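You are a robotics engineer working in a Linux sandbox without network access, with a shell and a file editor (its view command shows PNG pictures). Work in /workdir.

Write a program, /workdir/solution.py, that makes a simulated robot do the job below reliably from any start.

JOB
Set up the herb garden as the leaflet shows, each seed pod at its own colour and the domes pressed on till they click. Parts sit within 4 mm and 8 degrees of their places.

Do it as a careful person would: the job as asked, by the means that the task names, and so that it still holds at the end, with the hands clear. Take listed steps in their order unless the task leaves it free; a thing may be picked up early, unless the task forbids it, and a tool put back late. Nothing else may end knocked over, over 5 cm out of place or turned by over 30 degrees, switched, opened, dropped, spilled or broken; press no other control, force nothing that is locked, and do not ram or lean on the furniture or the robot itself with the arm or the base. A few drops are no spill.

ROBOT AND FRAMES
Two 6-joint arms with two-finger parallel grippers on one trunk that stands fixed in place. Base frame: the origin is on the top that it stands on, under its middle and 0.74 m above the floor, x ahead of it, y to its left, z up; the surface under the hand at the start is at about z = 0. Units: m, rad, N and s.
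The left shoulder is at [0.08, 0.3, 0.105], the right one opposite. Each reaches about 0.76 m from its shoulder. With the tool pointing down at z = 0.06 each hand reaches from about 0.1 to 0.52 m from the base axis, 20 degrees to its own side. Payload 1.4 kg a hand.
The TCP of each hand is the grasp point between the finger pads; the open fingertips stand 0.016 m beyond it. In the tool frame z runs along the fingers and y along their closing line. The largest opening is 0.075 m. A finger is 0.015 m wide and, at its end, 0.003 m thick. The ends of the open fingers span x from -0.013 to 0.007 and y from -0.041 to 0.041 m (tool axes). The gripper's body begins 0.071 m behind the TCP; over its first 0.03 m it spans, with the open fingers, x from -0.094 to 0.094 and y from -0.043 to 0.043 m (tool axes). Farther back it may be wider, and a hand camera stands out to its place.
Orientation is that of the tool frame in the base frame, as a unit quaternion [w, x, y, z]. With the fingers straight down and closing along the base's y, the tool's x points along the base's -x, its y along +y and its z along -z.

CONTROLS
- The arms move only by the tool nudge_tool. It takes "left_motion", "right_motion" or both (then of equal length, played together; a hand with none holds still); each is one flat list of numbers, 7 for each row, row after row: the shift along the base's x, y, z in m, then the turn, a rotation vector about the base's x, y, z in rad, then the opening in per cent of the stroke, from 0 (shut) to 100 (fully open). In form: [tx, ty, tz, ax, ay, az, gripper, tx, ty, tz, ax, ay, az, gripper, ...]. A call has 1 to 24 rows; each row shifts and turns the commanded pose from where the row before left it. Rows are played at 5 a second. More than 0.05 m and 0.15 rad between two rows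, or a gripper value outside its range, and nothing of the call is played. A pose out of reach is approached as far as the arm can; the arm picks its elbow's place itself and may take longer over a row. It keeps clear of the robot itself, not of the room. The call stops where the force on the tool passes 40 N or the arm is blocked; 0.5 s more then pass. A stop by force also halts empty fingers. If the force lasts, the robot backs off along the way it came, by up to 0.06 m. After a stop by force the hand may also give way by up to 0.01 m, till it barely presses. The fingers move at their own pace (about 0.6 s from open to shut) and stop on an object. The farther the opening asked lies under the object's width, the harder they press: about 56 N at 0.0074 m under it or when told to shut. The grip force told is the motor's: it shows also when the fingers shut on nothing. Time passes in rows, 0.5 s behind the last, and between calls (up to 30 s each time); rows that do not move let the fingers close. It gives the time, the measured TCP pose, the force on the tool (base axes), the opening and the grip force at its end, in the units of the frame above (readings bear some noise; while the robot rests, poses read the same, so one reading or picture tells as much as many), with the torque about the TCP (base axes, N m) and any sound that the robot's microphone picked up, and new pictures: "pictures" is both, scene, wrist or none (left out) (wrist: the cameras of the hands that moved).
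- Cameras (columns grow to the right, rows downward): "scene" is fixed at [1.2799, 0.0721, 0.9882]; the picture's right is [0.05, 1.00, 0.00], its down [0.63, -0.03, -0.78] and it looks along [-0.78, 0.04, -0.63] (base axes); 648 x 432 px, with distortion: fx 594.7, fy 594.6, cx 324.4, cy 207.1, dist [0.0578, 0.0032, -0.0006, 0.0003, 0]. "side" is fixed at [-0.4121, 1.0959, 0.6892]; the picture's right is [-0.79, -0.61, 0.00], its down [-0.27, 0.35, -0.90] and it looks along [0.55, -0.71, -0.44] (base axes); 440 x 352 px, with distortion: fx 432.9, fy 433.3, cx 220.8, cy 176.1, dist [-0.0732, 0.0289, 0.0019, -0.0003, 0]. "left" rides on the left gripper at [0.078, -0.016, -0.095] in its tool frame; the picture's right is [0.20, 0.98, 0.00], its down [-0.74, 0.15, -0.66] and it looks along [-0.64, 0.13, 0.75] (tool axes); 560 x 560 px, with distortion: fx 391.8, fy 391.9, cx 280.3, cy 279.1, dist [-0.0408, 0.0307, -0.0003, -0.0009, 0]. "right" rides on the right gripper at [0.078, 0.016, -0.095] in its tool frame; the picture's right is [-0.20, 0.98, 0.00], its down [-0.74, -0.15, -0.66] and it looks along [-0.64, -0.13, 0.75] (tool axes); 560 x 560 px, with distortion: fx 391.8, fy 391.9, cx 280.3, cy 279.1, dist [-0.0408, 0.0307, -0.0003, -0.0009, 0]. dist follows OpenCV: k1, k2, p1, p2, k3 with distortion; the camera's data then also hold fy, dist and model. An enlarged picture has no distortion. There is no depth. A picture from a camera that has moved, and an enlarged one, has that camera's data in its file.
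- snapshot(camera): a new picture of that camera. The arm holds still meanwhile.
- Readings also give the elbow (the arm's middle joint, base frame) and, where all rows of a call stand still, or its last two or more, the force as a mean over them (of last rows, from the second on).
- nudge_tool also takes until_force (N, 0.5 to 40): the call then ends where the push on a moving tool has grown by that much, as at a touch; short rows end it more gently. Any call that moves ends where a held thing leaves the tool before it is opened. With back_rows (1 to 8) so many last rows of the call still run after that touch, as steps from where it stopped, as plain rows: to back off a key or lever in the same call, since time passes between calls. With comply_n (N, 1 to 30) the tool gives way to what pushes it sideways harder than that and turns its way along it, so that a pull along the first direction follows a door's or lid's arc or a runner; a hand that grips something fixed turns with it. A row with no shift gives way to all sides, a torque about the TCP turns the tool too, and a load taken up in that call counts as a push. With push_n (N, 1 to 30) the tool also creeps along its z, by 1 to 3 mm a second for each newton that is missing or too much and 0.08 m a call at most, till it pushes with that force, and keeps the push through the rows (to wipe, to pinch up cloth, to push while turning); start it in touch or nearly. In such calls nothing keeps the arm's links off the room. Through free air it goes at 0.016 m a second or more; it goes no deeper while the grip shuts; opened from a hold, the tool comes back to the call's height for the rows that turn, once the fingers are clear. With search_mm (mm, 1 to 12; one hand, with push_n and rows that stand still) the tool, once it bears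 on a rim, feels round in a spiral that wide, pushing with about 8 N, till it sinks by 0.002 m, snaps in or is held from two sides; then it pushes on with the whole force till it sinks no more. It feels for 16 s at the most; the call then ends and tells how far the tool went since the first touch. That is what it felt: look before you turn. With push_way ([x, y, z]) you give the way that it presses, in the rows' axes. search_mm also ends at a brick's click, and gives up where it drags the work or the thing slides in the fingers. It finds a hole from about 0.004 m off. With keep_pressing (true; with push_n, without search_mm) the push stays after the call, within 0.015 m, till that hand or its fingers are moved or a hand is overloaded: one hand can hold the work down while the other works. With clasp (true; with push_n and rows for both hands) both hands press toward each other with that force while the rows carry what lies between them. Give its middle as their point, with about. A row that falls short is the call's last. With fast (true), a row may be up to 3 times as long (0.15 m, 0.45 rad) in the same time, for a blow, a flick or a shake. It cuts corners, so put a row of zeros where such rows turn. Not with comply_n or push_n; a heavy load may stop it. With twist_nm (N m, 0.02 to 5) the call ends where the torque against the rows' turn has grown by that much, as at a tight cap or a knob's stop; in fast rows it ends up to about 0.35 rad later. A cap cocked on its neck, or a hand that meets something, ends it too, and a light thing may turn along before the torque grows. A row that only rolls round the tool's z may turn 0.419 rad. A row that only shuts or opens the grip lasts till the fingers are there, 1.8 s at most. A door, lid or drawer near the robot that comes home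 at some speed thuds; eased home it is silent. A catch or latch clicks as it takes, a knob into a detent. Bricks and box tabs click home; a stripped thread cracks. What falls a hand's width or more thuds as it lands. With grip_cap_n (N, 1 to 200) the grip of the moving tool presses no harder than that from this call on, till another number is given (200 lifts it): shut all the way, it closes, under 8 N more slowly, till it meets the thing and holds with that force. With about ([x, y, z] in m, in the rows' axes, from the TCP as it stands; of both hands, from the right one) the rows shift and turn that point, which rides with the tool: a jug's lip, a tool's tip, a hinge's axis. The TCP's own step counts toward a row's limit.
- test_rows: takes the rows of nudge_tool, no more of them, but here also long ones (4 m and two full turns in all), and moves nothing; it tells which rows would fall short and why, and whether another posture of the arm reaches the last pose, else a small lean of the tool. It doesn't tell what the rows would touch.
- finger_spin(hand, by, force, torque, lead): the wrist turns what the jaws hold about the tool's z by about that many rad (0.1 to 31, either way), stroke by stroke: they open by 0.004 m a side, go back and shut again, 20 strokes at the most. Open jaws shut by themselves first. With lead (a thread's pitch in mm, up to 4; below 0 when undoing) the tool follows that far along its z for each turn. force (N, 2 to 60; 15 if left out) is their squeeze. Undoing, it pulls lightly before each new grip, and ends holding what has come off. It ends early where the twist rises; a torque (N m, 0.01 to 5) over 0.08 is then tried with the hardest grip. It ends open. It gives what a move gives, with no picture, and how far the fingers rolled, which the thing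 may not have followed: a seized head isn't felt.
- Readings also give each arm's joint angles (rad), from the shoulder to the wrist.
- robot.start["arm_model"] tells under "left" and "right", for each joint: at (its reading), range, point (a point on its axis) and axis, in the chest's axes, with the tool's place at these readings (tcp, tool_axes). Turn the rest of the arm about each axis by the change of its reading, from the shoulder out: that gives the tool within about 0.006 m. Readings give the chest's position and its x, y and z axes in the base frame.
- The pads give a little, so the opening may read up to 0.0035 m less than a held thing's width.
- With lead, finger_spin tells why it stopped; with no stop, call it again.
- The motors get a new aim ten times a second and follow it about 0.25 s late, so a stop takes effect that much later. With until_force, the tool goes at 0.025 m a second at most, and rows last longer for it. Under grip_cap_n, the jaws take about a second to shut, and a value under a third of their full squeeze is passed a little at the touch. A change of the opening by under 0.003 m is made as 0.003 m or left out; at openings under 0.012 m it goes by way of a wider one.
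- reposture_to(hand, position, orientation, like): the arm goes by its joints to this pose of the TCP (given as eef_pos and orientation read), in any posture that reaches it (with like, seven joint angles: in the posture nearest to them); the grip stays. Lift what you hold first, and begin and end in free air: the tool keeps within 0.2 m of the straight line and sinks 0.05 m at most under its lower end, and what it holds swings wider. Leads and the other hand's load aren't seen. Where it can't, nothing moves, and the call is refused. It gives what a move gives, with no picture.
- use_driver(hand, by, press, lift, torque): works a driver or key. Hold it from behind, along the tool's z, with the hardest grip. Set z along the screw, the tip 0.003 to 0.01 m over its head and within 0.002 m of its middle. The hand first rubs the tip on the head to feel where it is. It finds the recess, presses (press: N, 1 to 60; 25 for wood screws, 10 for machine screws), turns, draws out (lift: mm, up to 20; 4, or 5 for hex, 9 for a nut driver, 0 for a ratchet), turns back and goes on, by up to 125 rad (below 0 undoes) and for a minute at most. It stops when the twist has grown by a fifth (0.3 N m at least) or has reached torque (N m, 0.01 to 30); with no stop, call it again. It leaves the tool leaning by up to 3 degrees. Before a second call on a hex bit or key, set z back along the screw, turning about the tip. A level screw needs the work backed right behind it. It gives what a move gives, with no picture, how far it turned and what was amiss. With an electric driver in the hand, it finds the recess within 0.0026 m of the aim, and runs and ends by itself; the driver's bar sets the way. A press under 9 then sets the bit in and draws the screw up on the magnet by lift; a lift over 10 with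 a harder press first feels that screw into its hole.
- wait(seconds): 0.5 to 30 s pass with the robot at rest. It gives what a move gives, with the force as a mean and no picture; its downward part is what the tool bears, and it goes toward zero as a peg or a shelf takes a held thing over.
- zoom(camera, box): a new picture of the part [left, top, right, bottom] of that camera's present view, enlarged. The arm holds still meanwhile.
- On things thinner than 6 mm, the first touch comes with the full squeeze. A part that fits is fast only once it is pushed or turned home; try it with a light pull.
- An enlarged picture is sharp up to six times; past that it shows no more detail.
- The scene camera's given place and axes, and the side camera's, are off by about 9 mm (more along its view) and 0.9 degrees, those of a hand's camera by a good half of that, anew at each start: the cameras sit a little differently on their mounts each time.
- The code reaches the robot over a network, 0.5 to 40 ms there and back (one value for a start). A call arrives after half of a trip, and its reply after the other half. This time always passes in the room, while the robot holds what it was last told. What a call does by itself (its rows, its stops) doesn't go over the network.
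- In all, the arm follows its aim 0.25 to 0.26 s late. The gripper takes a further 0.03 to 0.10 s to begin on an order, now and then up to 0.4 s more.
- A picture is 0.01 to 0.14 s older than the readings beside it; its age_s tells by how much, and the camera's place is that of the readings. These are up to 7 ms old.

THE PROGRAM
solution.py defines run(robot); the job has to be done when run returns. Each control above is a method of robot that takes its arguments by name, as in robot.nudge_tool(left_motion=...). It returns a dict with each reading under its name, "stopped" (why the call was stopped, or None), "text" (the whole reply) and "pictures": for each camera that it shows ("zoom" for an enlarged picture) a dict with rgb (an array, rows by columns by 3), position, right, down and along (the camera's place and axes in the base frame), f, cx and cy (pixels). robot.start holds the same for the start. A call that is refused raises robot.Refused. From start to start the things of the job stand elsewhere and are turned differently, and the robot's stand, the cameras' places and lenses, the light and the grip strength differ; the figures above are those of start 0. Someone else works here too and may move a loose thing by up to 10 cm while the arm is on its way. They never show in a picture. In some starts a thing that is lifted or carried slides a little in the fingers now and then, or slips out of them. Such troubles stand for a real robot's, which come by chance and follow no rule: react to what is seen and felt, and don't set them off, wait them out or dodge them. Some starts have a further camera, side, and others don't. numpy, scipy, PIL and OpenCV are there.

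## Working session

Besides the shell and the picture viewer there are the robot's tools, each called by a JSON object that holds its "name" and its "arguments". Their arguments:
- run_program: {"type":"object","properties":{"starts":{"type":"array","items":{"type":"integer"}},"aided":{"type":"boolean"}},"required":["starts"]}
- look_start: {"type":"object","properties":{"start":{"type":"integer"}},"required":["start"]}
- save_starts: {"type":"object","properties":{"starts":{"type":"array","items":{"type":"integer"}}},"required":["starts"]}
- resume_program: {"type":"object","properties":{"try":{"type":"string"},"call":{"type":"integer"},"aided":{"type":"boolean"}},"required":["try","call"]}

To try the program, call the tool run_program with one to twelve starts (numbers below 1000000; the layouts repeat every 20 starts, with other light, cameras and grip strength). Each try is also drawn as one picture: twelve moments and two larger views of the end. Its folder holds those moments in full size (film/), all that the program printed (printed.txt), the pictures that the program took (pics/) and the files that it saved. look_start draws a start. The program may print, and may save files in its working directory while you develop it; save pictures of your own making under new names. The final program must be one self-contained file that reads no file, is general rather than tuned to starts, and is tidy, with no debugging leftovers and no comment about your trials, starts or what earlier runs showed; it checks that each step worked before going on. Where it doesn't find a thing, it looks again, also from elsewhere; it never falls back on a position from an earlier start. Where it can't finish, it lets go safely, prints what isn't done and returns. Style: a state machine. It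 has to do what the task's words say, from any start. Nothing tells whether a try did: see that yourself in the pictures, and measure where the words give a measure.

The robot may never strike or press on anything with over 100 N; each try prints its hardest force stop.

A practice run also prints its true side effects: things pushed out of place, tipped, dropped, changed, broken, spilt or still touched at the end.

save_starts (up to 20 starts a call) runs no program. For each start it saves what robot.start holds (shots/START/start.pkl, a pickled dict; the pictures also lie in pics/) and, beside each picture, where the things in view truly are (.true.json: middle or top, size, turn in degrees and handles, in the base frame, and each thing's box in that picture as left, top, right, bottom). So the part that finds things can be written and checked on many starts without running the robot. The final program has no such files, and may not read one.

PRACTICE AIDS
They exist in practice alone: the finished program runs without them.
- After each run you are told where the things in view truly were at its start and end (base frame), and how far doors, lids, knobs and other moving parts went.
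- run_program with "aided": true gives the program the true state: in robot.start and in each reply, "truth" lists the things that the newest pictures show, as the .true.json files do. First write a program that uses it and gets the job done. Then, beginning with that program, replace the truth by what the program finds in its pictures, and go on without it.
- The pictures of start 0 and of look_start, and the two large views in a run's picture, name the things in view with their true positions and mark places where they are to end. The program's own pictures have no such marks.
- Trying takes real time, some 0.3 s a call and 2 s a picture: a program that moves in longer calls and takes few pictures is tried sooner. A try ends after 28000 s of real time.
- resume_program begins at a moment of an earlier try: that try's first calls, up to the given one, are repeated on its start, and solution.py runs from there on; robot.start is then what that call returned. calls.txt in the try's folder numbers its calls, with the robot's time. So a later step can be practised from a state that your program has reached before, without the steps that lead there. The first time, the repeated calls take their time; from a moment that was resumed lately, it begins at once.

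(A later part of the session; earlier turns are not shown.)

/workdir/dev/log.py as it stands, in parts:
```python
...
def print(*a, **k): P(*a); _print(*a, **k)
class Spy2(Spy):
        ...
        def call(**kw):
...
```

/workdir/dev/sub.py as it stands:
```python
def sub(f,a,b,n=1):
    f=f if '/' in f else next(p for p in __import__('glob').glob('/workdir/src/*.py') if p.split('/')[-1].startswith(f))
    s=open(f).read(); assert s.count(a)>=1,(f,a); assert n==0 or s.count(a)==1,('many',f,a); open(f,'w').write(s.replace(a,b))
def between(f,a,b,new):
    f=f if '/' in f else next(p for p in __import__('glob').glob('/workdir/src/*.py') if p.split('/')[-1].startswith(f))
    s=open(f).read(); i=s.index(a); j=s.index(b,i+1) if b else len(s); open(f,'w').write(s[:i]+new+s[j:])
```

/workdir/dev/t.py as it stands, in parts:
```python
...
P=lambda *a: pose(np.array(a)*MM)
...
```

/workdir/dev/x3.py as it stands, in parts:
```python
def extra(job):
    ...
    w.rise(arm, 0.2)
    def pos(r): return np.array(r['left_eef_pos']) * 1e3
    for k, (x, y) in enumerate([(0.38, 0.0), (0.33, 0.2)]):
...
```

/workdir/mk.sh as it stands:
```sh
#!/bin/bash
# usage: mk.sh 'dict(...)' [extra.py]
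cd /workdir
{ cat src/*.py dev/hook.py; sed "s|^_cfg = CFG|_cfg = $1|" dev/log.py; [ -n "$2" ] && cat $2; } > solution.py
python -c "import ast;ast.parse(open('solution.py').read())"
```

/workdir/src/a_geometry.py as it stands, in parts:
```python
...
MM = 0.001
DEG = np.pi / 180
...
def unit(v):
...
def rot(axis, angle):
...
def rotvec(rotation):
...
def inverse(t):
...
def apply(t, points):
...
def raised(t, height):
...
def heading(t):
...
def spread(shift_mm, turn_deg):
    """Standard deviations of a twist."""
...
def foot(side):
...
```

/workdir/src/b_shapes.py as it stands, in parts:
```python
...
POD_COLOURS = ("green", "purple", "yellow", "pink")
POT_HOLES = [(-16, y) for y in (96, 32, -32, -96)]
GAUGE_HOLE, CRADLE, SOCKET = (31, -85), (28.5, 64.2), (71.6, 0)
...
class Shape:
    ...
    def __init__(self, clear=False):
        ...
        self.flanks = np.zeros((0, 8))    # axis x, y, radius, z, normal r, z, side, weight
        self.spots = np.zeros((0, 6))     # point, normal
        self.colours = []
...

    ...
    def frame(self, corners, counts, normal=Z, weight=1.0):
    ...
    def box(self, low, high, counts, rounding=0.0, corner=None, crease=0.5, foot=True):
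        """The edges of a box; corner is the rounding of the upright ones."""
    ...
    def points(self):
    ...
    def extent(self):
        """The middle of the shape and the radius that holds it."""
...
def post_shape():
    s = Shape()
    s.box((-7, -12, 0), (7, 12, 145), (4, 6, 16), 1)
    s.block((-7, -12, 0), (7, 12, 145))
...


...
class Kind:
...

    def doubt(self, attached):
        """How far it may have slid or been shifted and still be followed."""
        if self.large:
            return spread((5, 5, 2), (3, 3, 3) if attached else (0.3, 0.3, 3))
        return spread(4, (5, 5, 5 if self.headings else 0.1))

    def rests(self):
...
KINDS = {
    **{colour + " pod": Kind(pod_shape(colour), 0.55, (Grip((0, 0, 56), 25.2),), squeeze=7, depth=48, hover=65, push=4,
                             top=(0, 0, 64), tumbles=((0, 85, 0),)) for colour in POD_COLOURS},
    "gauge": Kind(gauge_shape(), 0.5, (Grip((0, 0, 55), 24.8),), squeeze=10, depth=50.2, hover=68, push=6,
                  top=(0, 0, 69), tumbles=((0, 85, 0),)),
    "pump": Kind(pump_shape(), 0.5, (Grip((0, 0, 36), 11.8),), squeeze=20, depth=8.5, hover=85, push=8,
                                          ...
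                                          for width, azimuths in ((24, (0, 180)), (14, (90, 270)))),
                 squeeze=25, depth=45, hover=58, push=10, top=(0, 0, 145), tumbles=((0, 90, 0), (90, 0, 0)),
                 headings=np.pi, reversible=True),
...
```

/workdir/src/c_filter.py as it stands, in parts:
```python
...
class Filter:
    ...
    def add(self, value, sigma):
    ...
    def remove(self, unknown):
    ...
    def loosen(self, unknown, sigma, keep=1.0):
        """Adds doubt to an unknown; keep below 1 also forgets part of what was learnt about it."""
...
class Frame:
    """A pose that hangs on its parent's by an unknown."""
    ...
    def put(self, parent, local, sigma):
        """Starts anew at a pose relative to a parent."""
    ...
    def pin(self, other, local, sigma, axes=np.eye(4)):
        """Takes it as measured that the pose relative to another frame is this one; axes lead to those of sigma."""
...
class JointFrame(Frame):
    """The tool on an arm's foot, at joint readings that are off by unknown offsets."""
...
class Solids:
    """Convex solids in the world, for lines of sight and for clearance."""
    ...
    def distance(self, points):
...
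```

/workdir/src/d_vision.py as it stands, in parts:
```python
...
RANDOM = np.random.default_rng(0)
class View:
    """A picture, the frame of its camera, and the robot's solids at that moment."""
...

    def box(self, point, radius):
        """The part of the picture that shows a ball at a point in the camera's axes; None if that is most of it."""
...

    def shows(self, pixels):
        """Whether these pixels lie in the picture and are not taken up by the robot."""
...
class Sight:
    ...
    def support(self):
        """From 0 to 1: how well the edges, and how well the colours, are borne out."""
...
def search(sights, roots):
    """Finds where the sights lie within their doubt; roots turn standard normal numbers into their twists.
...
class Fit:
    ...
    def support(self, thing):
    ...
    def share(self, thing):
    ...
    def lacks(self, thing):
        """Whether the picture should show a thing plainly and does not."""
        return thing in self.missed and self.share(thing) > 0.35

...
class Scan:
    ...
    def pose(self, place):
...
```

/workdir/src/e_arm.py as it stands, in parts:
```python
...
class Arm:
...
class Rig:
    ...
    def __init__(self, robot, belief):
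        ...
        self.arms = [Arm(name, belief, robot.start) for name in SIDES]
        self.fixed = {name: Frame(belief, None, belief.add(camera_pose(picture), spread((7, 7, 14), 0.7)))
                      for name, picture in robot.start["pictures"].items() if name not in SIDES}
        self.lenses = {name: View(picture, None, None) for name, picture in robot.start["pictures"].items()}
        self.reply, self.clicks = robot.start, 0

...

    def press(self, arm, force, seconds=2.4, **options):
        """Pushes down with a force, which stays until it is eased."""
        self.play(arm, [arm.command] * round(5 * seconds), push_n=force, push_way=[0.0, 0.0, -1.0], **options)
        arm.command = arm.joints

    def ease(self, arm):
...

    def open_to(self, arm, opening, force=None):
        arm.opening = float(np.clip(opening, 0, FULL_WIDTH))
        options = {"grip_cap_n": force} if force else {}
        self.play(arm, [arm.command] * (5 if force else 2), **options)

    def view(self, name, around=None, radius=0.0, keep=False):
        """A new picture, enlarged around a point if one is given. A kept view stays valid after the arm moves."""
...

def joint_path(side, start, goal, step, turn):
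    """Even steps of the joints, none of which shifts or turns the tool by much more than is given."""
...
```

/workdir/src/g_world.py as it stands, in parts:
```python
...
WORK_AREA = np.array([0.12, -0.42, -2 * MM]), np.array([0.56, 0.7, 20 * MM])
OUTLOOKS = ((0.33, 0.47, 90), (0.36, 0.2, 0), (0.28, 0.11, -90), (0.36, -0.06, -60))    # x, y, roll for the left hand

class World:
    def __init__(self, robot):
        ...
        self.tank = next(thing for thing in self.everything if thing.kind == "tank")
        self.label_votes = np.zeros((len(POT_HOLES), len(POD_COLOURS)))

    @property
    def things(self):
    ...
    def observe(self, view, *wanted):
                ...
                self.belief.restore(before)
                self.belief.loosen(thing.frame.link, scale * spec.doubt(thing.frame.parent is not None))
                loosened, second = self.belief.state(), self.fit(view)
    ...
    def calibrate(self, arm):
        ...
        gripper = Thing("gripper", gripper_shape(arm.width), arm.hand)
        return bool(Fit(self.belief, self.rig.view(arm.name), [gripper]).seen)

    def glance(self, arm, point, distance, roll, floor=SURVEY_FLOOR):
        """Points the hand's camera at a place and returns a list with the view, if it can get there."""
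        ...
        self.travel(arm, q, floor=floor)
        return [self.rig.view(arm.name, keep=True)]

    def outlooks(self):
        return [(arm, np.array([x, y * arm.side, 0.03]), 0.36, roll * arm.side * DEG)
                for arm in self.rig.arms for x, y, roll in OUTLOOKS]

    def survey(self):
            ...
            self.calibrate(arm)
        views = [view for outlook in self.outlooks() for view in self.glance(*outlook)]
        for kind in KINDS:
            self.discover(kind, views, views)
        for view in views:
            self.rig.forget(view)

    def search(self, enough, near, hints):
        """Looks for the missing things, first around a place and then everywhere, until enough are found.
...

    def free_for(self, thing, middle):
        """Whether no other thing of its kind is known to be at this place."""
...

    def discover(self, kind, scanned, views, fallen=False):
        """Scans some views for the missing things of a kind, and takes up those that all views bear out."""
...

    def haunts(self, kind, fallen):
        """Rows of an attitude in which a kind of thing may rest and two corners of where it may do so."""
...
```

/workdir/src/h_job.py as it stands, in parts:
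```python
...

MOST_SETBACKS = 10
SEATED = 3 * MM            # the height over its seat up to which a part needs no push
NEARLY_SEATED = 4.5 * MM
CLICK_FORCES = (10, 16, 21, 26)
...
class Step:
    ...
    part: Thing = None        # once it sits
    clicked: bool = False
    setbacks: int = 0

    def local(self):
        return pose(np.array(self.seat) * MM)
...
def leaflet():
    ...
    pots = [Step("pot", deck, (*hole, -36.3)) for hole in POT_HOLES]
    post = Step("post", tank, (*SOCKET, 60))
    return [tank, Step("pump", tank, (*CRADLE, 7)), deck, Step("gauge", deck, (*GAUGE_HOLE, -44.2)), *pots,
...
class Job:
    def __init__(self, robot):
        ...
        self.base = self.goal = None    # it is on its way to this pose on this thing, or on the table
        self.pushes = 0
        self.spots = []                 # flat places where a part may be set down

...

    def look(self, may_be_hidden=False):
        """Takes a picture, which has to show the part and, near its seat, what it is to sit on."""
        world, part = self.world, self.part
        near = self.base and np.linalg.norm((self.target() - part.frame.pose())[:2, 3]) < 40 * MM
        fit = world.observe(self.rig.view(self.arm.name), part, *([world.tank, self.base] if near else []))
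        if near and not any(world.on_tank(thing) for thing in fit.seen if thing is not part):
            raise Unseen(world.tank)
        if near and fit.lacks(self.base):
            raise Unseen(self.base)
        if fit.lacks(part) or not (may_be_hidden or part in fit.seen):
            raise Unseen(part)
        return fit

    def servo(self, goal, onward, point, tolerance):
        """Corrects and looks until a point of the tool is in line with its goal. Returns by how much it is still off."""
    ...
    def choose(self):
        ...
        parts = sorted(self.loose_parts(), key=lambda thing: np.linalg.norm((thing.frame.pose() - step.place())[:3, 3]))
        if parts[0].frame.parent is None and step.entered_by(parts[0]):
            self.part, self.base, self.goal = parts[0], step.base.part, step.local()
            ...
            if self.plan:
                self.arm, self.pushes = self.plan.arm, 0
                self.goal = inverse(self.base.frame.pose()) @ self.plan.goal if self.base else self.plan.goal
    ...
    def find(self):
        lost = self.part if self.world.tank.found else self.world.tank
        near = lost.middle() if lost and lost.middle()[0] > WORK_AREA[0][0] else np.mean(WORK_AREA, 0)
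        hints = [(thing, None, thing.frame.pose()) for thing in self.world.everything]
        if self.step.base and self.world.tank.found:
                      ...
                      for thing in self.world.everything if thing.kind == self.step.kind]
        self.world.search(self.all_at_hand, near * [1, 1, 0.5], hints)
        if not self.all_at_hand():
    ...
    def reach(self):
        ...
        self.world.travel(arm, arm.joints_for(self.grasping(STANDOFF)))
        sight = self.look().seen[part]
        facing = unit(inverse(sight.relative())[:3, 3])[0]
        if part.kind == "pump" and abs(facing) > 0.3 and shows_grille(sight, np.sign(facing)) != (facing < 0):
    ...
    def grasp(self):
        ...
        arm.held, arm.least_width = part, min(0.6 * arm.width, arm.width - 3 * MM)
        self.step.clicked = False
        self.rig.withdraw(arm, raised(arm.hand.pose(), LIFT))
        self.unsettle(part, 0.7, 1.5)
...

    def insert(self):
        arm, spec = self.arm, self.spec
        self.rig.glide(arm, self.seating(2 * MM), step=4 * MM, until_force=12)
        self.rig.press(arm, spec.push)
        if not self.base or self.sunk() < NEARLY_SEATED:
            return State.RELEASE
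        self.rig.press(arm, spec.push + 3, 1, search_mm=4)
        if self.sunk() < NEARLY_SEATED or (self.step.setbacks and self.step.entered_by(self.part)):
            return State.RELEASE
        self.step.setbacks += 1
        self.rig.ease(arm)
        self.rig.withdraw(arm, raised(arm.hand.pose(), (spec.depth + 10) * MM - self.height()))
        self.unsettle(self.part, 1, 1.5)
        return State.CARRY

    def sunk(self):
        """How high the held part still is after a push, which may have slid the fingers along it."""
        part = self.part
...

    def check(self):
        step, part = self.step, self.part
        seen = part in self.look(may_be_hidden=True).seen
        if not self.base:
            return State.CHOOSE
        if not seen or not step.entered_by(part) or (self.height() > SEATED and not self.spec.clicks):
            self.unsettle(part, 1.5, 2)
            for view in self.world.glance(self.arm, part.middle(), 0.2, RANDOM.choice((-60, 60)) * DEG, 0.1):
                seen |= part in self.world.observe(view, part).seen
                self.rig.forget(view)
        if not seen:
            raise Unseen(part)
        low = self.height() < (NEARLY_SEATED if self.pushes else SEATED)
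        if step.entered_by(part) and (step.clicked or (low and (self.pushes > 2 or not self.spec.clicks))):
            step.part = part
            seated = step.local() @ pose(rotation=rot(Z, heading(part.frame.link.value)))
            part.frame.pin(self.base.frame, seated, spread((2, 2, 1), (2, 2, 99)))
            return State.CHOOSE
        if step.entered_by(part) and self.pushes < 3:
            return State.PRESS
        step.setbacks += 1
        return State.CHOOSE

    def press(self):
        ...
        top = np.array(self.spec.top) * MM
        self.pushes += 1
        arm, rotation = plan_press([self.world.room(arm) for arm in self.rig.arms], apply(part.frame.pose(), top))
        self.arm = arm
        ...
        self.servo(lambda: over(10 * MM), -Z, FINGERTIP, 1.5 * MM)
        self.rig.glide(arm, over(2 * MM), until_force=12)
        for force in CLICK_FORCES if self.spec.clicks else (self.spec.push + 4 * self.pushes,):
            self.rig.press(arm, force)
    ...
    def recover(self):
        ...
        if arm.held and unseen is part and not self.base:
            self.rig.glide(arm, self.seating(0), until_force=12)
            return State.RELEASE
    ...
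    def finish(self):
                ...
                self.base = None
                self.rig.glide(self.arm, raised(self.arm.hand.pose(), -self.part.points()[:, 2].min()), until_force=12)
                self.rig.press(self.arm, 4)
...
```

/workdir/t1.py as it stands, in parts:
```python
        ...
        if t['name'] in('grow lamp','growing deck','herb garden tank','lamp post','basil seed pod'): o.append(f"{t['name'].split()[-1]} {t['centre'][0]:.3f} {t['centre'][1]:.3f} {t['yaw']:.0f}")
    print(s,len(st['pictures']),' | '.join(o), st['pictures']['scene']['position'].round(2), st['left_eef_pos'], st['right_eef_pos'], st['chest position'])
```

```bash
cd /workdir; awk '/REACH.*dome/{p=1} p' runs/021_start8/log.txt | head -90 | cut -c1-170
```

```text
REACH n=352 t=605 dome
@356 dome:88/10 hand [ 0.9 2. 38.5 0. 0.2 0.2]
@358 dome:86/10 hand [0.4 1. 1. 0.1 0.5 0. ]
GRASP n=358 t=614 dome
#359 grip_c=10 F [ 1 -1 2] w 45.7 g 9 z 44.1
@360 dome:86/9 hand [-2.2 0.3 -0.8 0.5 0.1 -0. ]
@362 dome:87/9 hand [-2.3 0.3 -0.8 0.5 0.2 -0. ]
CARRY n=362 t=618 dome
ALIGN n=366 t=629 dome
@367 pot:45/6 tank:75/2 dome:74/9 hand [-2.4 0.3 -0.8 0.7 0.7 -0. ] seat [-0.5 -0.2 39.6 0.5 0.4 -0. ]
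@369 pot:43/6 tank:71/2 dome:81/9 hand [-2.5 0.3 -0.8 0.8 0.8 -0. ] seat [-0.6 -0.1 17.2 0.2 0.3 -0. ]
INSERT n=369 t=630 dome
#370 until_=12 F [4 1 2] w 45.7 g 9 z 103.5
#371 push_n=5 F [5 1 7] w 45.7 g 9 z 100.2
@372 pot:50/6 tank:77/2 dome:74/6 hand [-2.2 0.2 -1.5 0.6 0.7 -0. ] seat [ 0.2 -0.6 0.3 -0.9 0. 0.3]
RELEASE n=372 t=635 dome
CHECK n=375 t=639 dome
@376 pot:45/6 tank:75/3 dome:78/7 hand [-4.2 0.7 37.8 0.2 1. -0.2] seat [ 0. -0.5 1. -0.6 -0.3 0.3]
PRESS n=376 t=639 dome
#380 grip_c=10 F [1 0 0] w 0.0 g 13 z 163.6
@381 pot:47/6 tank:84/4 dome:81/8 hand [ 19.7 0.8 59.7 -6.6 11. -33.7] seat [ 0. -0.5 1.1 -0.3 -0.3 0.3]
settle [0.6]
@383 pot:45/6 tank:88/4 dome:86/7 hand [ 14.8 -1.5 41.1 -6.2 10.1 -34.3] seat [ 0. -0.5 1.1 -0. -0.4 0.3]
#384 until_=12 F [3 1 3] w 0.0 g 13 z 137.0
#385 push_n=10 F [ 0 0 13] w 0.0 g 13 z 131.5
#386 push_n=16 !! heard: snap F [-2 1 17] w 0.0 g 13 z 130.3
CHECK n=389 t=664 dome
@390 pot:46/6 tank:87/3 dome:83/8 hand [ 21.2 -1. 56.2 -6.5 13.3 -33.9] seat [ 0. -0.2 0.5 0.4 -0.5 0.3]
CHOOSE n=390 t=664
plan left cost 2.6 tilt 10 az -75>-55 (0, 0, 9) from [ 227. -103. 17.]
REACH n=390 t=664 dome
@393 dome:87/10 hand [ 2.8 0. 44.4 0.3 0.5 -0.3]
settle [1.5 2. ]
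@396 dome:85/10 hand [-1.9 -3.2 39.4 0.4 -0.2 0.3]
@398 dome:80/10 hand [ 0. 0.5 -1.2 0.1 -0.1 0.1]
GRASP n=398 t=677 dome
#399 grip_c=10 F [0 0 1] w 45.7 g 8 z 42.1
@400 dome:84/9 hand [-2.1 0.3 -3.2 0.6 -0.5 0. ]
@402 dome:79/9 hand [-2.1 0.4 -3.4 1. -0.4 -0. ]
CARRY n=402 t=681 dome
ALIGN n=405 t=689 dome
@406 pot:57/6 tank:69/5 dome:84/9 hand [-2.2 0.3 -3.3 0.8 -0.1 0. ] seat [-1.6 -0.7 37.1 0.8 0.4 0.1]
@408 pot:45/6 tank:71/5 dome:85/9 hand [-2.2 0.3 -3.3 0.8 -0.1 0. ] seat [-0.3 -0.3 20.7 -0.3 -0.6 -0.3]
settle [0.6 0.5]
@411 pot:33/6 tank:72/5 dome:83/8 hand [-2.2 0.3 -3.3 0.9 -0.1 0. ] seat [-0.2 0.7 15.9 0.1 0.2 0.3]
INSERT n=411 t=695 dome
#412 until_=12 F [1 0 2] w 45.7 g 8 z 99.4
#413 push_n=5 F [4 0 8] w 45.7 g 9 z 97.4
@414 pot:44/5 tank:71/4 dome:88/5 hand [-1.9 0.2 -3.7 0.6 -0.1 0.1] seat [ 0.5 -1.2 0.1 -0.3 -0.4 -0.3]
RELEASE n=414 t=700 dome
CHECK n=417 t=704 dome
@418 pot:45/6 tank:73/6 dome:88/6 hand [-4.6 3.7 36.1 -0.4 -0.7 -0.6] seat [ 0.2 -0.3 1. 0.2 -0.6 -0.3]
PRESS n=418 t=704 dome
#422 grip_c=10 F [2 0 2] w 0.0 g 39 z 162.5
@423 pot:42/6 tank:79/4 dome:79/7 hand [19.2 1. 58.7 8.6 6. 40. ] seat [ 0.2 -0.2 1. 0.7 -0.3 -0.3]
settle [0.3]
@425 pot:44/6 tank:81/4 dome:81/7 hand [15. 2.4 41. 8.5 5.6 39.6] seat [ 0.1 -0.2 1.1 1. -0.1 -0.3]
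#426 until_=12 F [0 0 4] w 0.0 g 39 z 133.5
#427 push_n=10 F [ 3 0 14] w 0.0 g 38 z 132.5
#428 push_n=16 !! heard: snap F [ 0 0 18] w 0.0 g 39 z 131.2
CHECK n=431 t=731 dome
@432 pot:45/6 tank:80/4 dome:84/8 hand [19.2 2.7 56.2 9.4 6.2 39.8] seat [-0.2 -0.1 0.7 1.1 0.5 -0.3]
CHOOSE n=432 t=731
plan left cost 3.2 tilt 19 az -75>35 (0, 0, 9) from [ 224. -165. 17.]
REACH n=432 t=731 dome
@435 dome:82/10 hand [ 0.8 0.4 41.9 0.5 -0. 0. ]
@437 dome:71/10 hand [-0.4 0.6 0.6 0.3 0.3 0. ]
GRASP n=437 t=740 dome
#438 grip_c=10 F [ 1 -2 3] w 45.7 g 9 z 42.3
@439 dome:72/8 hand [-2.4 0.3 -1.1 0.6 0.3 -0.1]
@441 dome:73/8 hand [-2.5 0.4 -1.2 1.1 0.4 -0.3]
CARRY n=441 t=744 dome
ALIGN n=447 t=757 dome
@448 pot:49/5 tank:78/5 dome:68/8 hand [-2.8 0.4 -1.2 1.1 1. -0.2] seat [-1.3 -0.5 41.7 1. 0.8 0.1]
settle [0.3]
@450 pot:47/5 tank:77/5 dome:71/9 hand [-2.8 0.4 -1.3 1.1 1.2 -0.2] seat [-0.4 0.1 40.9 0.2 -0. -0.1]
@452 pot:46/5 tank:77/5 dome:66/9 hand [-2.8 0.4 -1.2 1.1 1.3 -0.2] seat [-0.8 0.1 17.7 -0. 0.2 0.3]
INSERT n=452 t=761 dome
#453 until_=12 F [1 0 4] w 45.7 g 9 z 100.4
#454 push_n=5 F [ 2 -1 9] w 45.7 g 10 z 99.5
@455 pot:48/5 tank:74/4 dome:75/5 hand [-2.6 0.4 -1. 0.9 1.2 -0.2] seat [ 0.5 -1.2 -0.3 -0.3 -0.6 -0.2]
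RELEASE n=455 t=766 dome
CHECK n=458 t=770 dome
@459 pot:44/6 tank:75/5 dome:73/7 hand [-1.9 -1.7 39.5 1.1 0.9 -0.4] seat [ 0.7 -0.1 0.7 -0.2 -1.3 -0.2]
PRESS n=459 t=770 dome
#463 grip_c=10 F [ 1 -1 1] w 0.0 g 16 z 161.7
@464 pot:40/6 tank:83/4 dome:78/7 hand [ 18.2 -3.3 58.2 -20.4 -3. -61.2] seat [ 0.6 0.1 0.8 0.1 -1.4 -0.2]
settle [0.6]
@466 pot:43/6 tank:81/4 dome:79/7 hand [ 15.4 -4.6 41.3 -19.9 -3.8 -61.3] seat [ 0.6 0.3 0.9 0.3 -1.5 -0.2]
#467 until_=12 F [ 4 -2 2] w 0.0 g 16 z 136.6
```

```bash
cd /workdir; cp -r src /tmp/src_before_fixes; cat > /tmp/ed1.py <<'EOF'
exec(open('/workdir/dev/sub.py').read())
# arm
sub('e','''    def open_to(self, arm, opening, force=None):
        arm.opening''','''    def open_to(self, arm, opening, force=None):
        """Moves the fingers. That shakes the joints free of their friction, so the commands first give up their lead."""
        if arm.way.any():
            arm.way = np.zeros(6)
            self.play(arm, [arm.joints])
        arm.opening''')
sub('e','''    def press(self, arm, force, seconds=2.4, **options):
        """Pushes down with a force, which stays until it is eased."""
        self.play(arm, [arm.command] * round(5 * seconds), push_n=force, push_way=[0.0, 0.0, -1.0], **options)
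        arm.command = arm.joints
''','''    def lower(self, arm, tool):
        """Glides down to a pose or until something bears the tool; a stop that friction alone has made doesn't count."""
        for _ in range(3):
            self.glide(arm, tool, step=4 * MM, until_force=12)
            if not self.reply["stopped"] or arm.force[2] > 7:
                break

    def press(self, arm, force):
        """Pushes down with a force, which stays until it is eased."""
        self.play(arm, [arm.command] * 12, push_n=force, push_way=[0.0, 0.0, -1.0])
        arm.command = arm.joints
        self.belief.loosen(arm.hand.link, HAND_TRANSIENT)
''')
# shapes
sub('b','''    s.box((-7, -12, 0), (7, 12, 145), (4, 6, 16), 1)''','''    s.box((-7, -12, 0), (7, 12, 145), (6, 10, 14), 1, crease=0.8)''')
sub('b','''    def doubt(self, attached):
        """How far it may have slid or been shifted and still be followed."""
        if self.large:
            return spread((5, 5, 2), (3, 3, 3) if attached else (0.3, 0.3, 3))
        return spread(4, (5, 5, 5 if self.headings else 0.1))
''','''    def doubt(self, held, on_table):
        """How far it may have slid or been shifted and still be followed."""
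        if self.large:
            return spread((5, 5, 3 if held else 1), (0.3, 0.3, 3) if on_table else 3)
        return spread((4, 4, 4 if held else 1.5), (5, 5, 5 if self.headings else 0.1))
''')
sub('b','squeeze=25, depth=45, hover=58','squeeze=25, depth=40, hover=58')
sub('g','''                self.belief.loosen(thing.frame.link, scale * spec.doubt(thing.frame.parent is not None))''',
'''                held = any(thing.frame.parent is arm.hand for arm in self.rig.arms)
                self.belief.loosen(thing.frame.link, scale * spec.doubt(held, thing.frame.parent is None))''')
sub('d','''        return thing in self.missed and self.share(thing) > 0.35''','''        return thing in self.missed and self.share(thing) > 0.35 and self.missed[thing].support()[0] < 0.3''')
# world
sub('g','''OUTLOOKS = ((0.33, 0.47, 90), (0.36, 0.2, 0), (0.28, 0.11, -90), (0.36, -0.06, -60))    # x, y, roll for the left hand''',
'''# Where the left hand's camera looks, as x, y and roll; the right one mirrors it.
OUTLOOKS = ((0.33, 0.5, 60), (0.36, 0.3, 0), (0.28, 0.11, -90), (0.38, 0, -30), (0.24, -0.17, -30))''')
sub('g','''                for arm in self.rig.arms for x, y, roll in OUTLOOKS]''','''                for arm in self.rig.arms for x, y, roll in OUTLOOKS if y * arm.side > WORK_AREA[0][1]]''')
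sub('g','''        self.label_votes = np.zeros((len(POT_HOLES), len(POD_COLOURS)))
''','''        self.label_votes = np.zeros((len(POT_HOLES), len(POD_COLOURS)))
        self.mirages = []    # kinds and places of what seemed a thing and was none
''')
between('g','    def search(self, enough, near, hints):','    def free_for(', '''    def search(self, enough, near, hints, fallen):
        """Looks for the missing things, first around a place and then everywhere, until enough are found.

        hints are rows of a thing, a frame and a pose in it where that thing may well be.
        Things of the fallen kinds are also sought lying down."""
        tops = [thing.points()[:, 2].max() for thing in self.everything if self.on_tank(thing) and not self.tank.found]
        floor = max([SURVEY_FLOOR] + tops)
        arms = sorted(self.rig.arms, key=lambda arm: np.linalg.norm(arm.foot.pose()[:3, 3] - near) + 0.2 * bool(arm.held))
        outlooks = [(arm, near, 0.3, RANDOM.choice((-60, 0, 60)) * DEG) for arm in (arms[0], *arms)]
        outlooks += sorted(self.outlooks(), key=lambda outlook: np.linalg.norm(outlook[1] - near))
        for outlook in outlooks:
            with self.glance(*outlook, floor) as views:
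                for view in views:
                    self.review(view)
                    self.follow_up(hints, view)
                new = [thing for kind in KINDS for thing in self.discover(kind, views)]
                new += [thing for kind in fallen for thing in self.discover(kind, views, fallen=True)]
            for thing in new:
                self.confirm(thing, outlook[0], floor)
            if views and enough():
                break

    def follow_up(self, hints, view):
        for thing, parent, local in hints:
            middle = apply((parent.pose() if parent else np.eye(4)) @ local, thing.shape.extent()[0])
            if not thing.found and self.free_for(thing, middle):
                self.adopt(thing, parent, local, view, [view])

    def confirm(self, thing, finder, floor):
        """Keeps a thing that one view has shown only if a view from elsewhere bears it out."""
        spec, middle = KINDS[thing.kind], thing.middle()
        for arm in (self.rig.other(finder), finder):
            roll = RANDOM.choice((-60, 60)) * DEG
            with self.glance(arm, middle, 0.35 if spec.large else 0.22, roll, floor) as views:
                fits = [self.observe(view, thing) for view in views]
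                if fits and fits[0].share(thing) > 0.3:
                    if fits[0].support(thing) < 0.8 * spec.convincing:
                        self.mirages.append((thing.kind, middle))
                        self.lose(thing)
                    return

''')
between('g','    def glance(self','    def outlooks(', '''    @contextlib.contextmanager
    def glance(self, arm, point, distance, roll, floor=SURVEY_FLOOR):
        """Points the hand's camera at a place and gives a list with the view, which is empty if it can't get there."""
        q, views = self.room(arm, floor=floor).lookout(point, distance, roll), []
        if q is not None:
            self.park(self.rig.other(arm), floor=floor)
            self.travel(arm, q, floor=floor)
            views.append(self.rig.view(arm.name, keep=True))
        try:
            yield views
        finally:
            for view in views:
                self.belief.remove(view.camera.parent.link)

''')
sub('g','''        views = [view for outlook in self.outlooks() for view in self.glance(*outlook)]
        for kind in KINDS:
            self.discover(kind, views, views)
        for view in views:
            self.rig.forget(view)
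''','''        with contextlib.ExitStack() as glances:
            views = [view for outlook in self.outlooks() for view in glances.enter_context(self.glance(*outlook))]
            for kind in KINDS:
                self.discover(kind, views)
''')
between('g','    def discover(self','    def haunts(', '''    def discover(self, kind, views, fallen=False):
        """Scans views for the missing things of a kind. Takes up and returns those that all the views bear out."""
        spec, taken = KINDS[kind], self.taken()
        missing = [thing for thing in self.everything if thing.kind == kind and not thing.found]
        candidates, new = [], []
        for view, (rest, low, high) in itertools.product(views, self.haunts(kind, fallen) if missing else ()):
            scan = Scan(spec.shape, view, rest, spec.headings if abs(rest[2, 2]) > 0.99 else 2 * np.pi)
            candidates += [(score, inverse(view.camera.pose()) @ place, view, rest, (low[2] + high[2]) / 2)
                           for score, place in scan.best(low, high, taken, 2 + len(missing))]
        for _, seen, view, *resting in sorted(candidates, key=lambda item: -item[0])[:6 + 3 * len(missing)]:
            middle = apply(view.camera.pose() @ seen, spec.shape.extent()[0])
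            refuted = any(other == kind and np.linalg.norm(place - middle) < 12 * MM for other, place in self.mirages)
            if len(new) < len(missing) and not refuted and self.taken().distance(middle[None])[0] > 4 * MM:
                if self.adopt(missing[len(new)], view.camera, seen, view, views, resting):
                    new.append(missing[len(new)])
        return new

''')
between('e','    def view(self, name','def joint_path(', '''    def view(self, arm, keep=False):
        """A new picture from a hand's camera. A kept view stays valid after the arm moves."""
        picture, camera = self.call("snapshot", camera=arm.name)["pictures"][arm.name], arm.camera
        if keep:
            chain = JointFrame(self.belief, arm.foot, arm.chain.link, arm.side, arm.joints)
            hand = Frame(self.belief, Frame(self.belief, chain, arm.flange.link), self.belief.add(np.eye(4), HAND_TRANSIENT))
            camera = Frame(self.belief, hand, arm.camera.link)
        solids = Solids([placed for each in self.arms for placed in each.placed_shapes(each.joints, each is not arm)])
        return View(picture, camera, solids)


''')
between('e','        self.fixed = {','        self.reply, self.clicks','')
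between('d','    def box(self, point, radius):','    def shows(','')
sub('g','self.rig.view(arm.name, keep=True)','self.rig.view(arm, keep=True)')
sub('g','self.rig.view(arm.name), [gripper]','self.rig.view(arm), [gripper]')
sub('h','self.rig.view(self.arm.name)','self.rig.view(self.arm)')
EOF
python /tmp/ed1.py; grep -n "forget\|lenses\|fixed" src/*.py dev/*.py | head
```

```text
src/c_filter.py:34:        """Adds doubt to an unknown; keep below 1 also forgets part of what was learnt about it."""
src/h_job.py:335:                self.rig.forget(view)
```

```bash
cd /workdir; cat > /tmp/ed2.py <<'EOF'
exec(open('/workdir/dev/sub.py').read())
between('g','    def confirm(self','    def free_for(','''    def inspect(self, thing, arms, floor=0.1):
        """How well a look from a new side, by the first arm that gets one, bears a thing out; None if there is none."""
        for arm in arms:
            distance, roll = 0.16 + 1.5 * thing.shape.extent()[1], RANDOM.choice((-60, 60)) * DEG
            with self.glance(arm, thing.middle(), distance, roll, floor) as views:
                for fit in [self.observe(view, thing) for view in views]:
                    if fit.share(thing) > 0.2:
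                        return fit.support(thing)
        return None

    def confirm(self, thing, arms, floor):
        """Forgets a thing that one view has shown if a view from elsewhere does not bear it out."""
        middle, support = thing.middle(), self.inspect(thing, arms, floor)
        if support is not None and support < 0.8 * KINDS[thing.kind].convincing:
            self.mirages.append((thing.kind, middle))
            self.lose(thing)
            thing.frame.put(None, np.eye(4), np.zeros(6))

''')
sub('g','''                self.confirm(thing, outlook[0], floor)
            if views and enough():
                break
''','''                self.confirm(thing, (outlook[0], self.rig.other(outlook[0])), floor)
            if views and enough():
                return
        self.mirages.clear()
''')
sub('h','post = Step("post", tank, (*SOCKET, 60))','post = Step("post", tank, (*SOCKET, 65.5))')
sub('h','''    clicked: bool = False
    setbacks: int = 0
''','''    clicked: bool = False
    pushes: int = 0           # with a fingertip, since the part was put in
    setbacks: int = 0
''')
sub('h','''        self.pushes = 0
        self.spots''','''        self.spots''')
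between('h','    def look(self','    def servo(','''    def look(self, may_be_hidden=False):
        """Takes a picture, which has to show the part and, near its seat, the garden."""
        world, part = self.world, self.part
        near = self.base and np.linalg.norm((self.target() - part.frame.pose())[:2, 3]) < 40 * MM
        fit = world.observe(self.rig.view(self.arm), part, *([world.tank] if near else []))
        if near and fit.share(world.tank) > 0.15 and not any(world.on_tank(thing) for thing in fit.seen if thing is not part):
            raise Unseen(world.tank)
        if fit.lacks(part) or not (may_be_hidden or part in fit.seen):
            raise Unseen(part)
        return fit

''')
sub('h','if parts[0].frame.parent is None and step.entered_by(parts[0]):','if step.entered_by(parts[0]) and step.pushes < MOST_PUSHES:')
sub('h','self.arm, self.pushes = self.plan.arm, 0','self.arm = self.plan.arm')
sub('h','''        self.step.clicked = False
''','''        self.step.clicked, self.step.pushes = False, 0
''')
sub('h','MOST_SETBACKS = 10\n','MOST_SETBACKS = 10\nMOST_PUSHES = 3\n')
sub('h','''        self.world.search(self.all_at_hand, near * [1, 1, 0.5], hints)''',
'''        fallen = [self.step.kind] if isinstance(self.trouble, Slipped) or self.step.setbacks >= 3 else []
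        self.world.search(self.all_at_hand, near * [1, 1, 0.5], hints, fallen)''')
sub('h','''        near = lost.middle() if lost and lost.middle()[0] > WORK_AREA[0][0] else np.mean(WORK_AREA, 0)
''','''        near = lost.middle() if lost and lost.middle()[0] > WORK_AREA[0][0] else np.mean(WORK_AREA, 0)
''')
sub('h','''        self.look()
        self.servo(lambda: self.seating(max(''','''        if self.look().lacks(self.base):
            raise Unseen(self.base)
        self.servo(lambda: self.seating(max(''')
between('h','    def insert(self','    def sunk(','''    def insert(self):
        arm, spec = self.arm, self.spec
        self.rig.lower(arm, self.seating(2 * MM))
        self.rig.press(arm, spec.push)
        if not self.base or self.sunk() < NEARLY_SEATED:
            return State.RELEASE
        if self.height() < (spec.depth - 4) * MM and self.step.entered_by(self.part):
            self.rig.press(arm, min(spec.push + 10, spec.squeeze))
            if self.sunk() < NEARLY_SEATED or self.step.setbacks:
                return State.RELEASE
        self.step.setbacks += 1
        self.rig.ease(arm)
        self.rig.withdraw(arm, raised(arm.hand.pose(), (spec.depth + 10) * MM - self.height()))
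        self.unsettle(self.part, 1, 1.5)
        return State.CARRY

''')
between('h','    def check(self','    def press(self','''    def check(self):
        step, part = self.step, self.part
        seen = part in self.look(may_be_hidden=True).seen
        if not self.base:
            return State.CHOOSE
        if not seen or not step.entered_by(part) or (self.height() > SEATED and not self.spec.clicks):
            self.unsettle(part, 1.5, 2)
            seen |= bool(self.world.inspect(part, (self.arm, self.rig.other(self.arm))))
        if not seen:
            raise Unseen(part)
        low = self.height() < (NEARLY_SEATED if step.pushes else SEATED)
        if step.entered_by(part) and (step.clicked or (low and (step.pushes == MOST_PUSHES or not self.spec.clicks))):
            step.part = part
            seated = step.local() @ pose(rotation=rot(Z, heading(part.frame.link.value)))
            part.frame.pin(self.base.frame, seated, spread((2, 2, 0.5), (1, 1, 99)))
            return State.CHOOSE
        if step.entered_by(part) and step.pushes < MOST_PUSHES:
            return State.PRESS
        step.setbacks += 1
        return State.CHOOSE

''')
sub('h','        self.pushes += 1\n','        self.step.pushes += 1\n')
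sub('h','4 * self.pushes','4 * self.step.pushes')
sub('h','self.rig.glide(arm, over(2 * MM), until_force=12)','self.rig.lower(arm, over(2 * MM))')
sub('h','self.rig.glide(arm, self.seating(0), until_force=12)','self.rig.lower(arm, self.seating(0))')
sub('h','self.rig.glide(self.arm, raised(self.arm.hand.pose(), -self.part.points()[:, 2].min()), until_force=12)','self.rig.lower(self.arm, raised(self.arm.hand.pose(), -self.part.points()[:, 2].min()))')
EOF
python /tmp/ed2.py
cat > dev/x4.py <<'EOF'

def extra(job):
    rig, w = job.rig, job.world
    pots = [s for s in job.steps if s.kind == 'pot']; domes = [s for s in job.steps if s.kind == 'dome']
    k = int(abs(job.rig.robot.start['left_eef_pos'][2]) * 1e4) % 4
    job.steps = [job.steps[0], job.steps[2], pots[k], domes[k]]
    state = State.SURVEY
    while not (state is State.ALIGN and job.step.kind == 'dome'):
        P(state.name, job.step.kind, job.rig.robot.n); state = job.advance(state)
        if state is State.DONE: return True
    arm, part = job.arm, job.part
    pickle.dump((job, 'ALIGN', rig.robot.n), open(f'j{rig.robot.n:04d}_ALIGN.pkl', 'wb'))
    print('pot', k, arm.name, 'tilt %.0f' % (np.arccos(-arm.hand.pose()[2, 2]) / DEG), 'n', rig.robot.n)
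    job.align()
    rng = np.random.default_rng(k + int(job.rig.robot.start['right_eef_pos'][2] * 1e4))
    offs = [(0, 0), (1, 0), (-1, 0), (0, 1), (0, -1)]
    trials = [(m, o) for o in offs for m in ('plain', 'far', 'near', 'twist', 'circle')]
    rng.shuffle(trials := np.array(trials, object))
    for mode, off in trials[:22]:
      try:
        v = unit(arm.hand.pose()[:3, 1] * [1, 1, 0]); u = np.cross(v, Z)    # u: away from the camera
        shift = (off[0] * u + off[1] * v) * MM
        def at(h, du=0, dv=0, tilt=0, spin=0):
            t = job.target()
            return pose(t[:3, 3] + shift + (h * Z + du * u + dv * v) * MM, rot(v, tilt * DEG) @ rot(Z, spin * DEG) @ t[:3, :3]) @ inverse(part.frame.link.value)
        g = {'far': 1, 'near': -1}.get(mode, 0)
        start = (lambda: at(18, 2.5 * g, 0, 7 * g)) if g else (lambda: at(17, spin=-12 * (mode == 'twist')))
        rig.glide(arm, start()); job.look(True)
        job.servo(start, -Z, part.frame.link.value[:3, 3], 0.6 * MM)
        e = apply(arm.hand.pose(), part.frame.link.value[:3, 3]) - apply(start(), part.frame.link.value[:3, 3]) + shift
        before = part.frame.link.value.copy()
        if g: path = [at(15, 2.5 * g, 0, 7 * g), at(13, 2.5 * g, 0, 7 * g), at(11.5, 2 * g, 0, 7 * g), at(10.5, g, 0, 7 * g), at(10, 0, 0, 7 * g), at(9.5, -g, 0, 7 * g), at(9, -2 * g, 0, 7 * g), at(8.5, -2 * g, 0, 5 * g), at(8, -2 * g, 0, 3 * g), at(7, -1.5 * g, 0, g), at(6, -g), at(4), at(3)]
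        elif mode == 'twist': path = [at(15 - j, spin=-12 + 2 * j) for j in range(13)]
        elif mode == 'circle': path = [at(13 - j * 0.28, 1.5 * np.cos(j * np.pi / 3), 1.5 * np.sin(j * np.pi / 3)) for j in range(19)] + [at(6), at(4), at(3)]
        else: path = [at(15 - 2 * j) for j in range(7)]
        rig.follow(arm, [arm.joints_for(t) for t in path])
        F = arm.force
        job.unsettle(part, (0.7, 0.7, 1.5), 2); job.unsettle(job.base, (0.7, 0.7, 0), 0.3)
        job.look(True)
        rel = inverse(job.target()) @ part.frame.pose(); tilt = job.target()[:3, :3] @ rotvec(rel[:3, :3]) / DEG
        piv = rotvec((inverse(before) @ part.frame.link.value)[:3, :3]) / DEG
        h1 = rel[2, 3] * 1e3
        print('T', rig.robot.n, mode, '%+.1f %+.1f' % (e @ u * 1e3, e @ v * 1e3), 'h %.1f' % h1, 'tilt %.0f %.0f' % (tilt @ v, tilt @ u), 'piv %.0f' % np.linalg.norm(piv), 'F%.0f' % F[2])
        rig.withdraw(arm, raised(arm.hand.pose(), (22 - h1) * MM))
        job.unsettle(part, 0.5, 1); job.unsettle(job.base, (0.7, 0.7, 0.3), 0.3)
        job.look(True)
      except Trouble as t:
        print('trouble', repr(t)[:40]); break
    return True
EOF
./mk.sh "dict(draw=1)" dev/x4.py; python dev/t.py 2>&1 | head -3
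```

```text
0 [306 151   0  -2] r STAGE c3.1 t25 az -0>-0 h77 then l c3.4 t25 az -0>-2 h77 2s | l STAGE c4.4 t0 az 89>149 h3.5 then l c4.8 t30 az -31>-2 h3.5 1s |
1 [310 176   0   1] r STAGE c3.1 t25 az -0>-0 h77 then l c3.4 t25 az -0>1 h77 2s | l STAGE c4.4 t0 az 91>151 h3.5 then l c4.8 t30 az -29>1 h3.5 1s |
2 [298 165   0  -2] r STAGE c3.1 t25 az -0>-0 h77 then l c3.4 t25 az -0>-2 h77 2s | l STAGE c4.3 t0 az 98>128 h3.5 then l c5.1 t25 az -52>-2 h3.5 1s |
```

```bash
cd /workdir; python - <<'EOF'
exec(open('/workdir/dev/sub.py').read())
sub('/workdir/dev/x4.py',"pots[k], domes[k]]","pots[k], job.steps[8 + k], domes[k]]")
EOF
./mk.sh "dict(draw=1)" dev/x4.py
```

```text
(no output)
```

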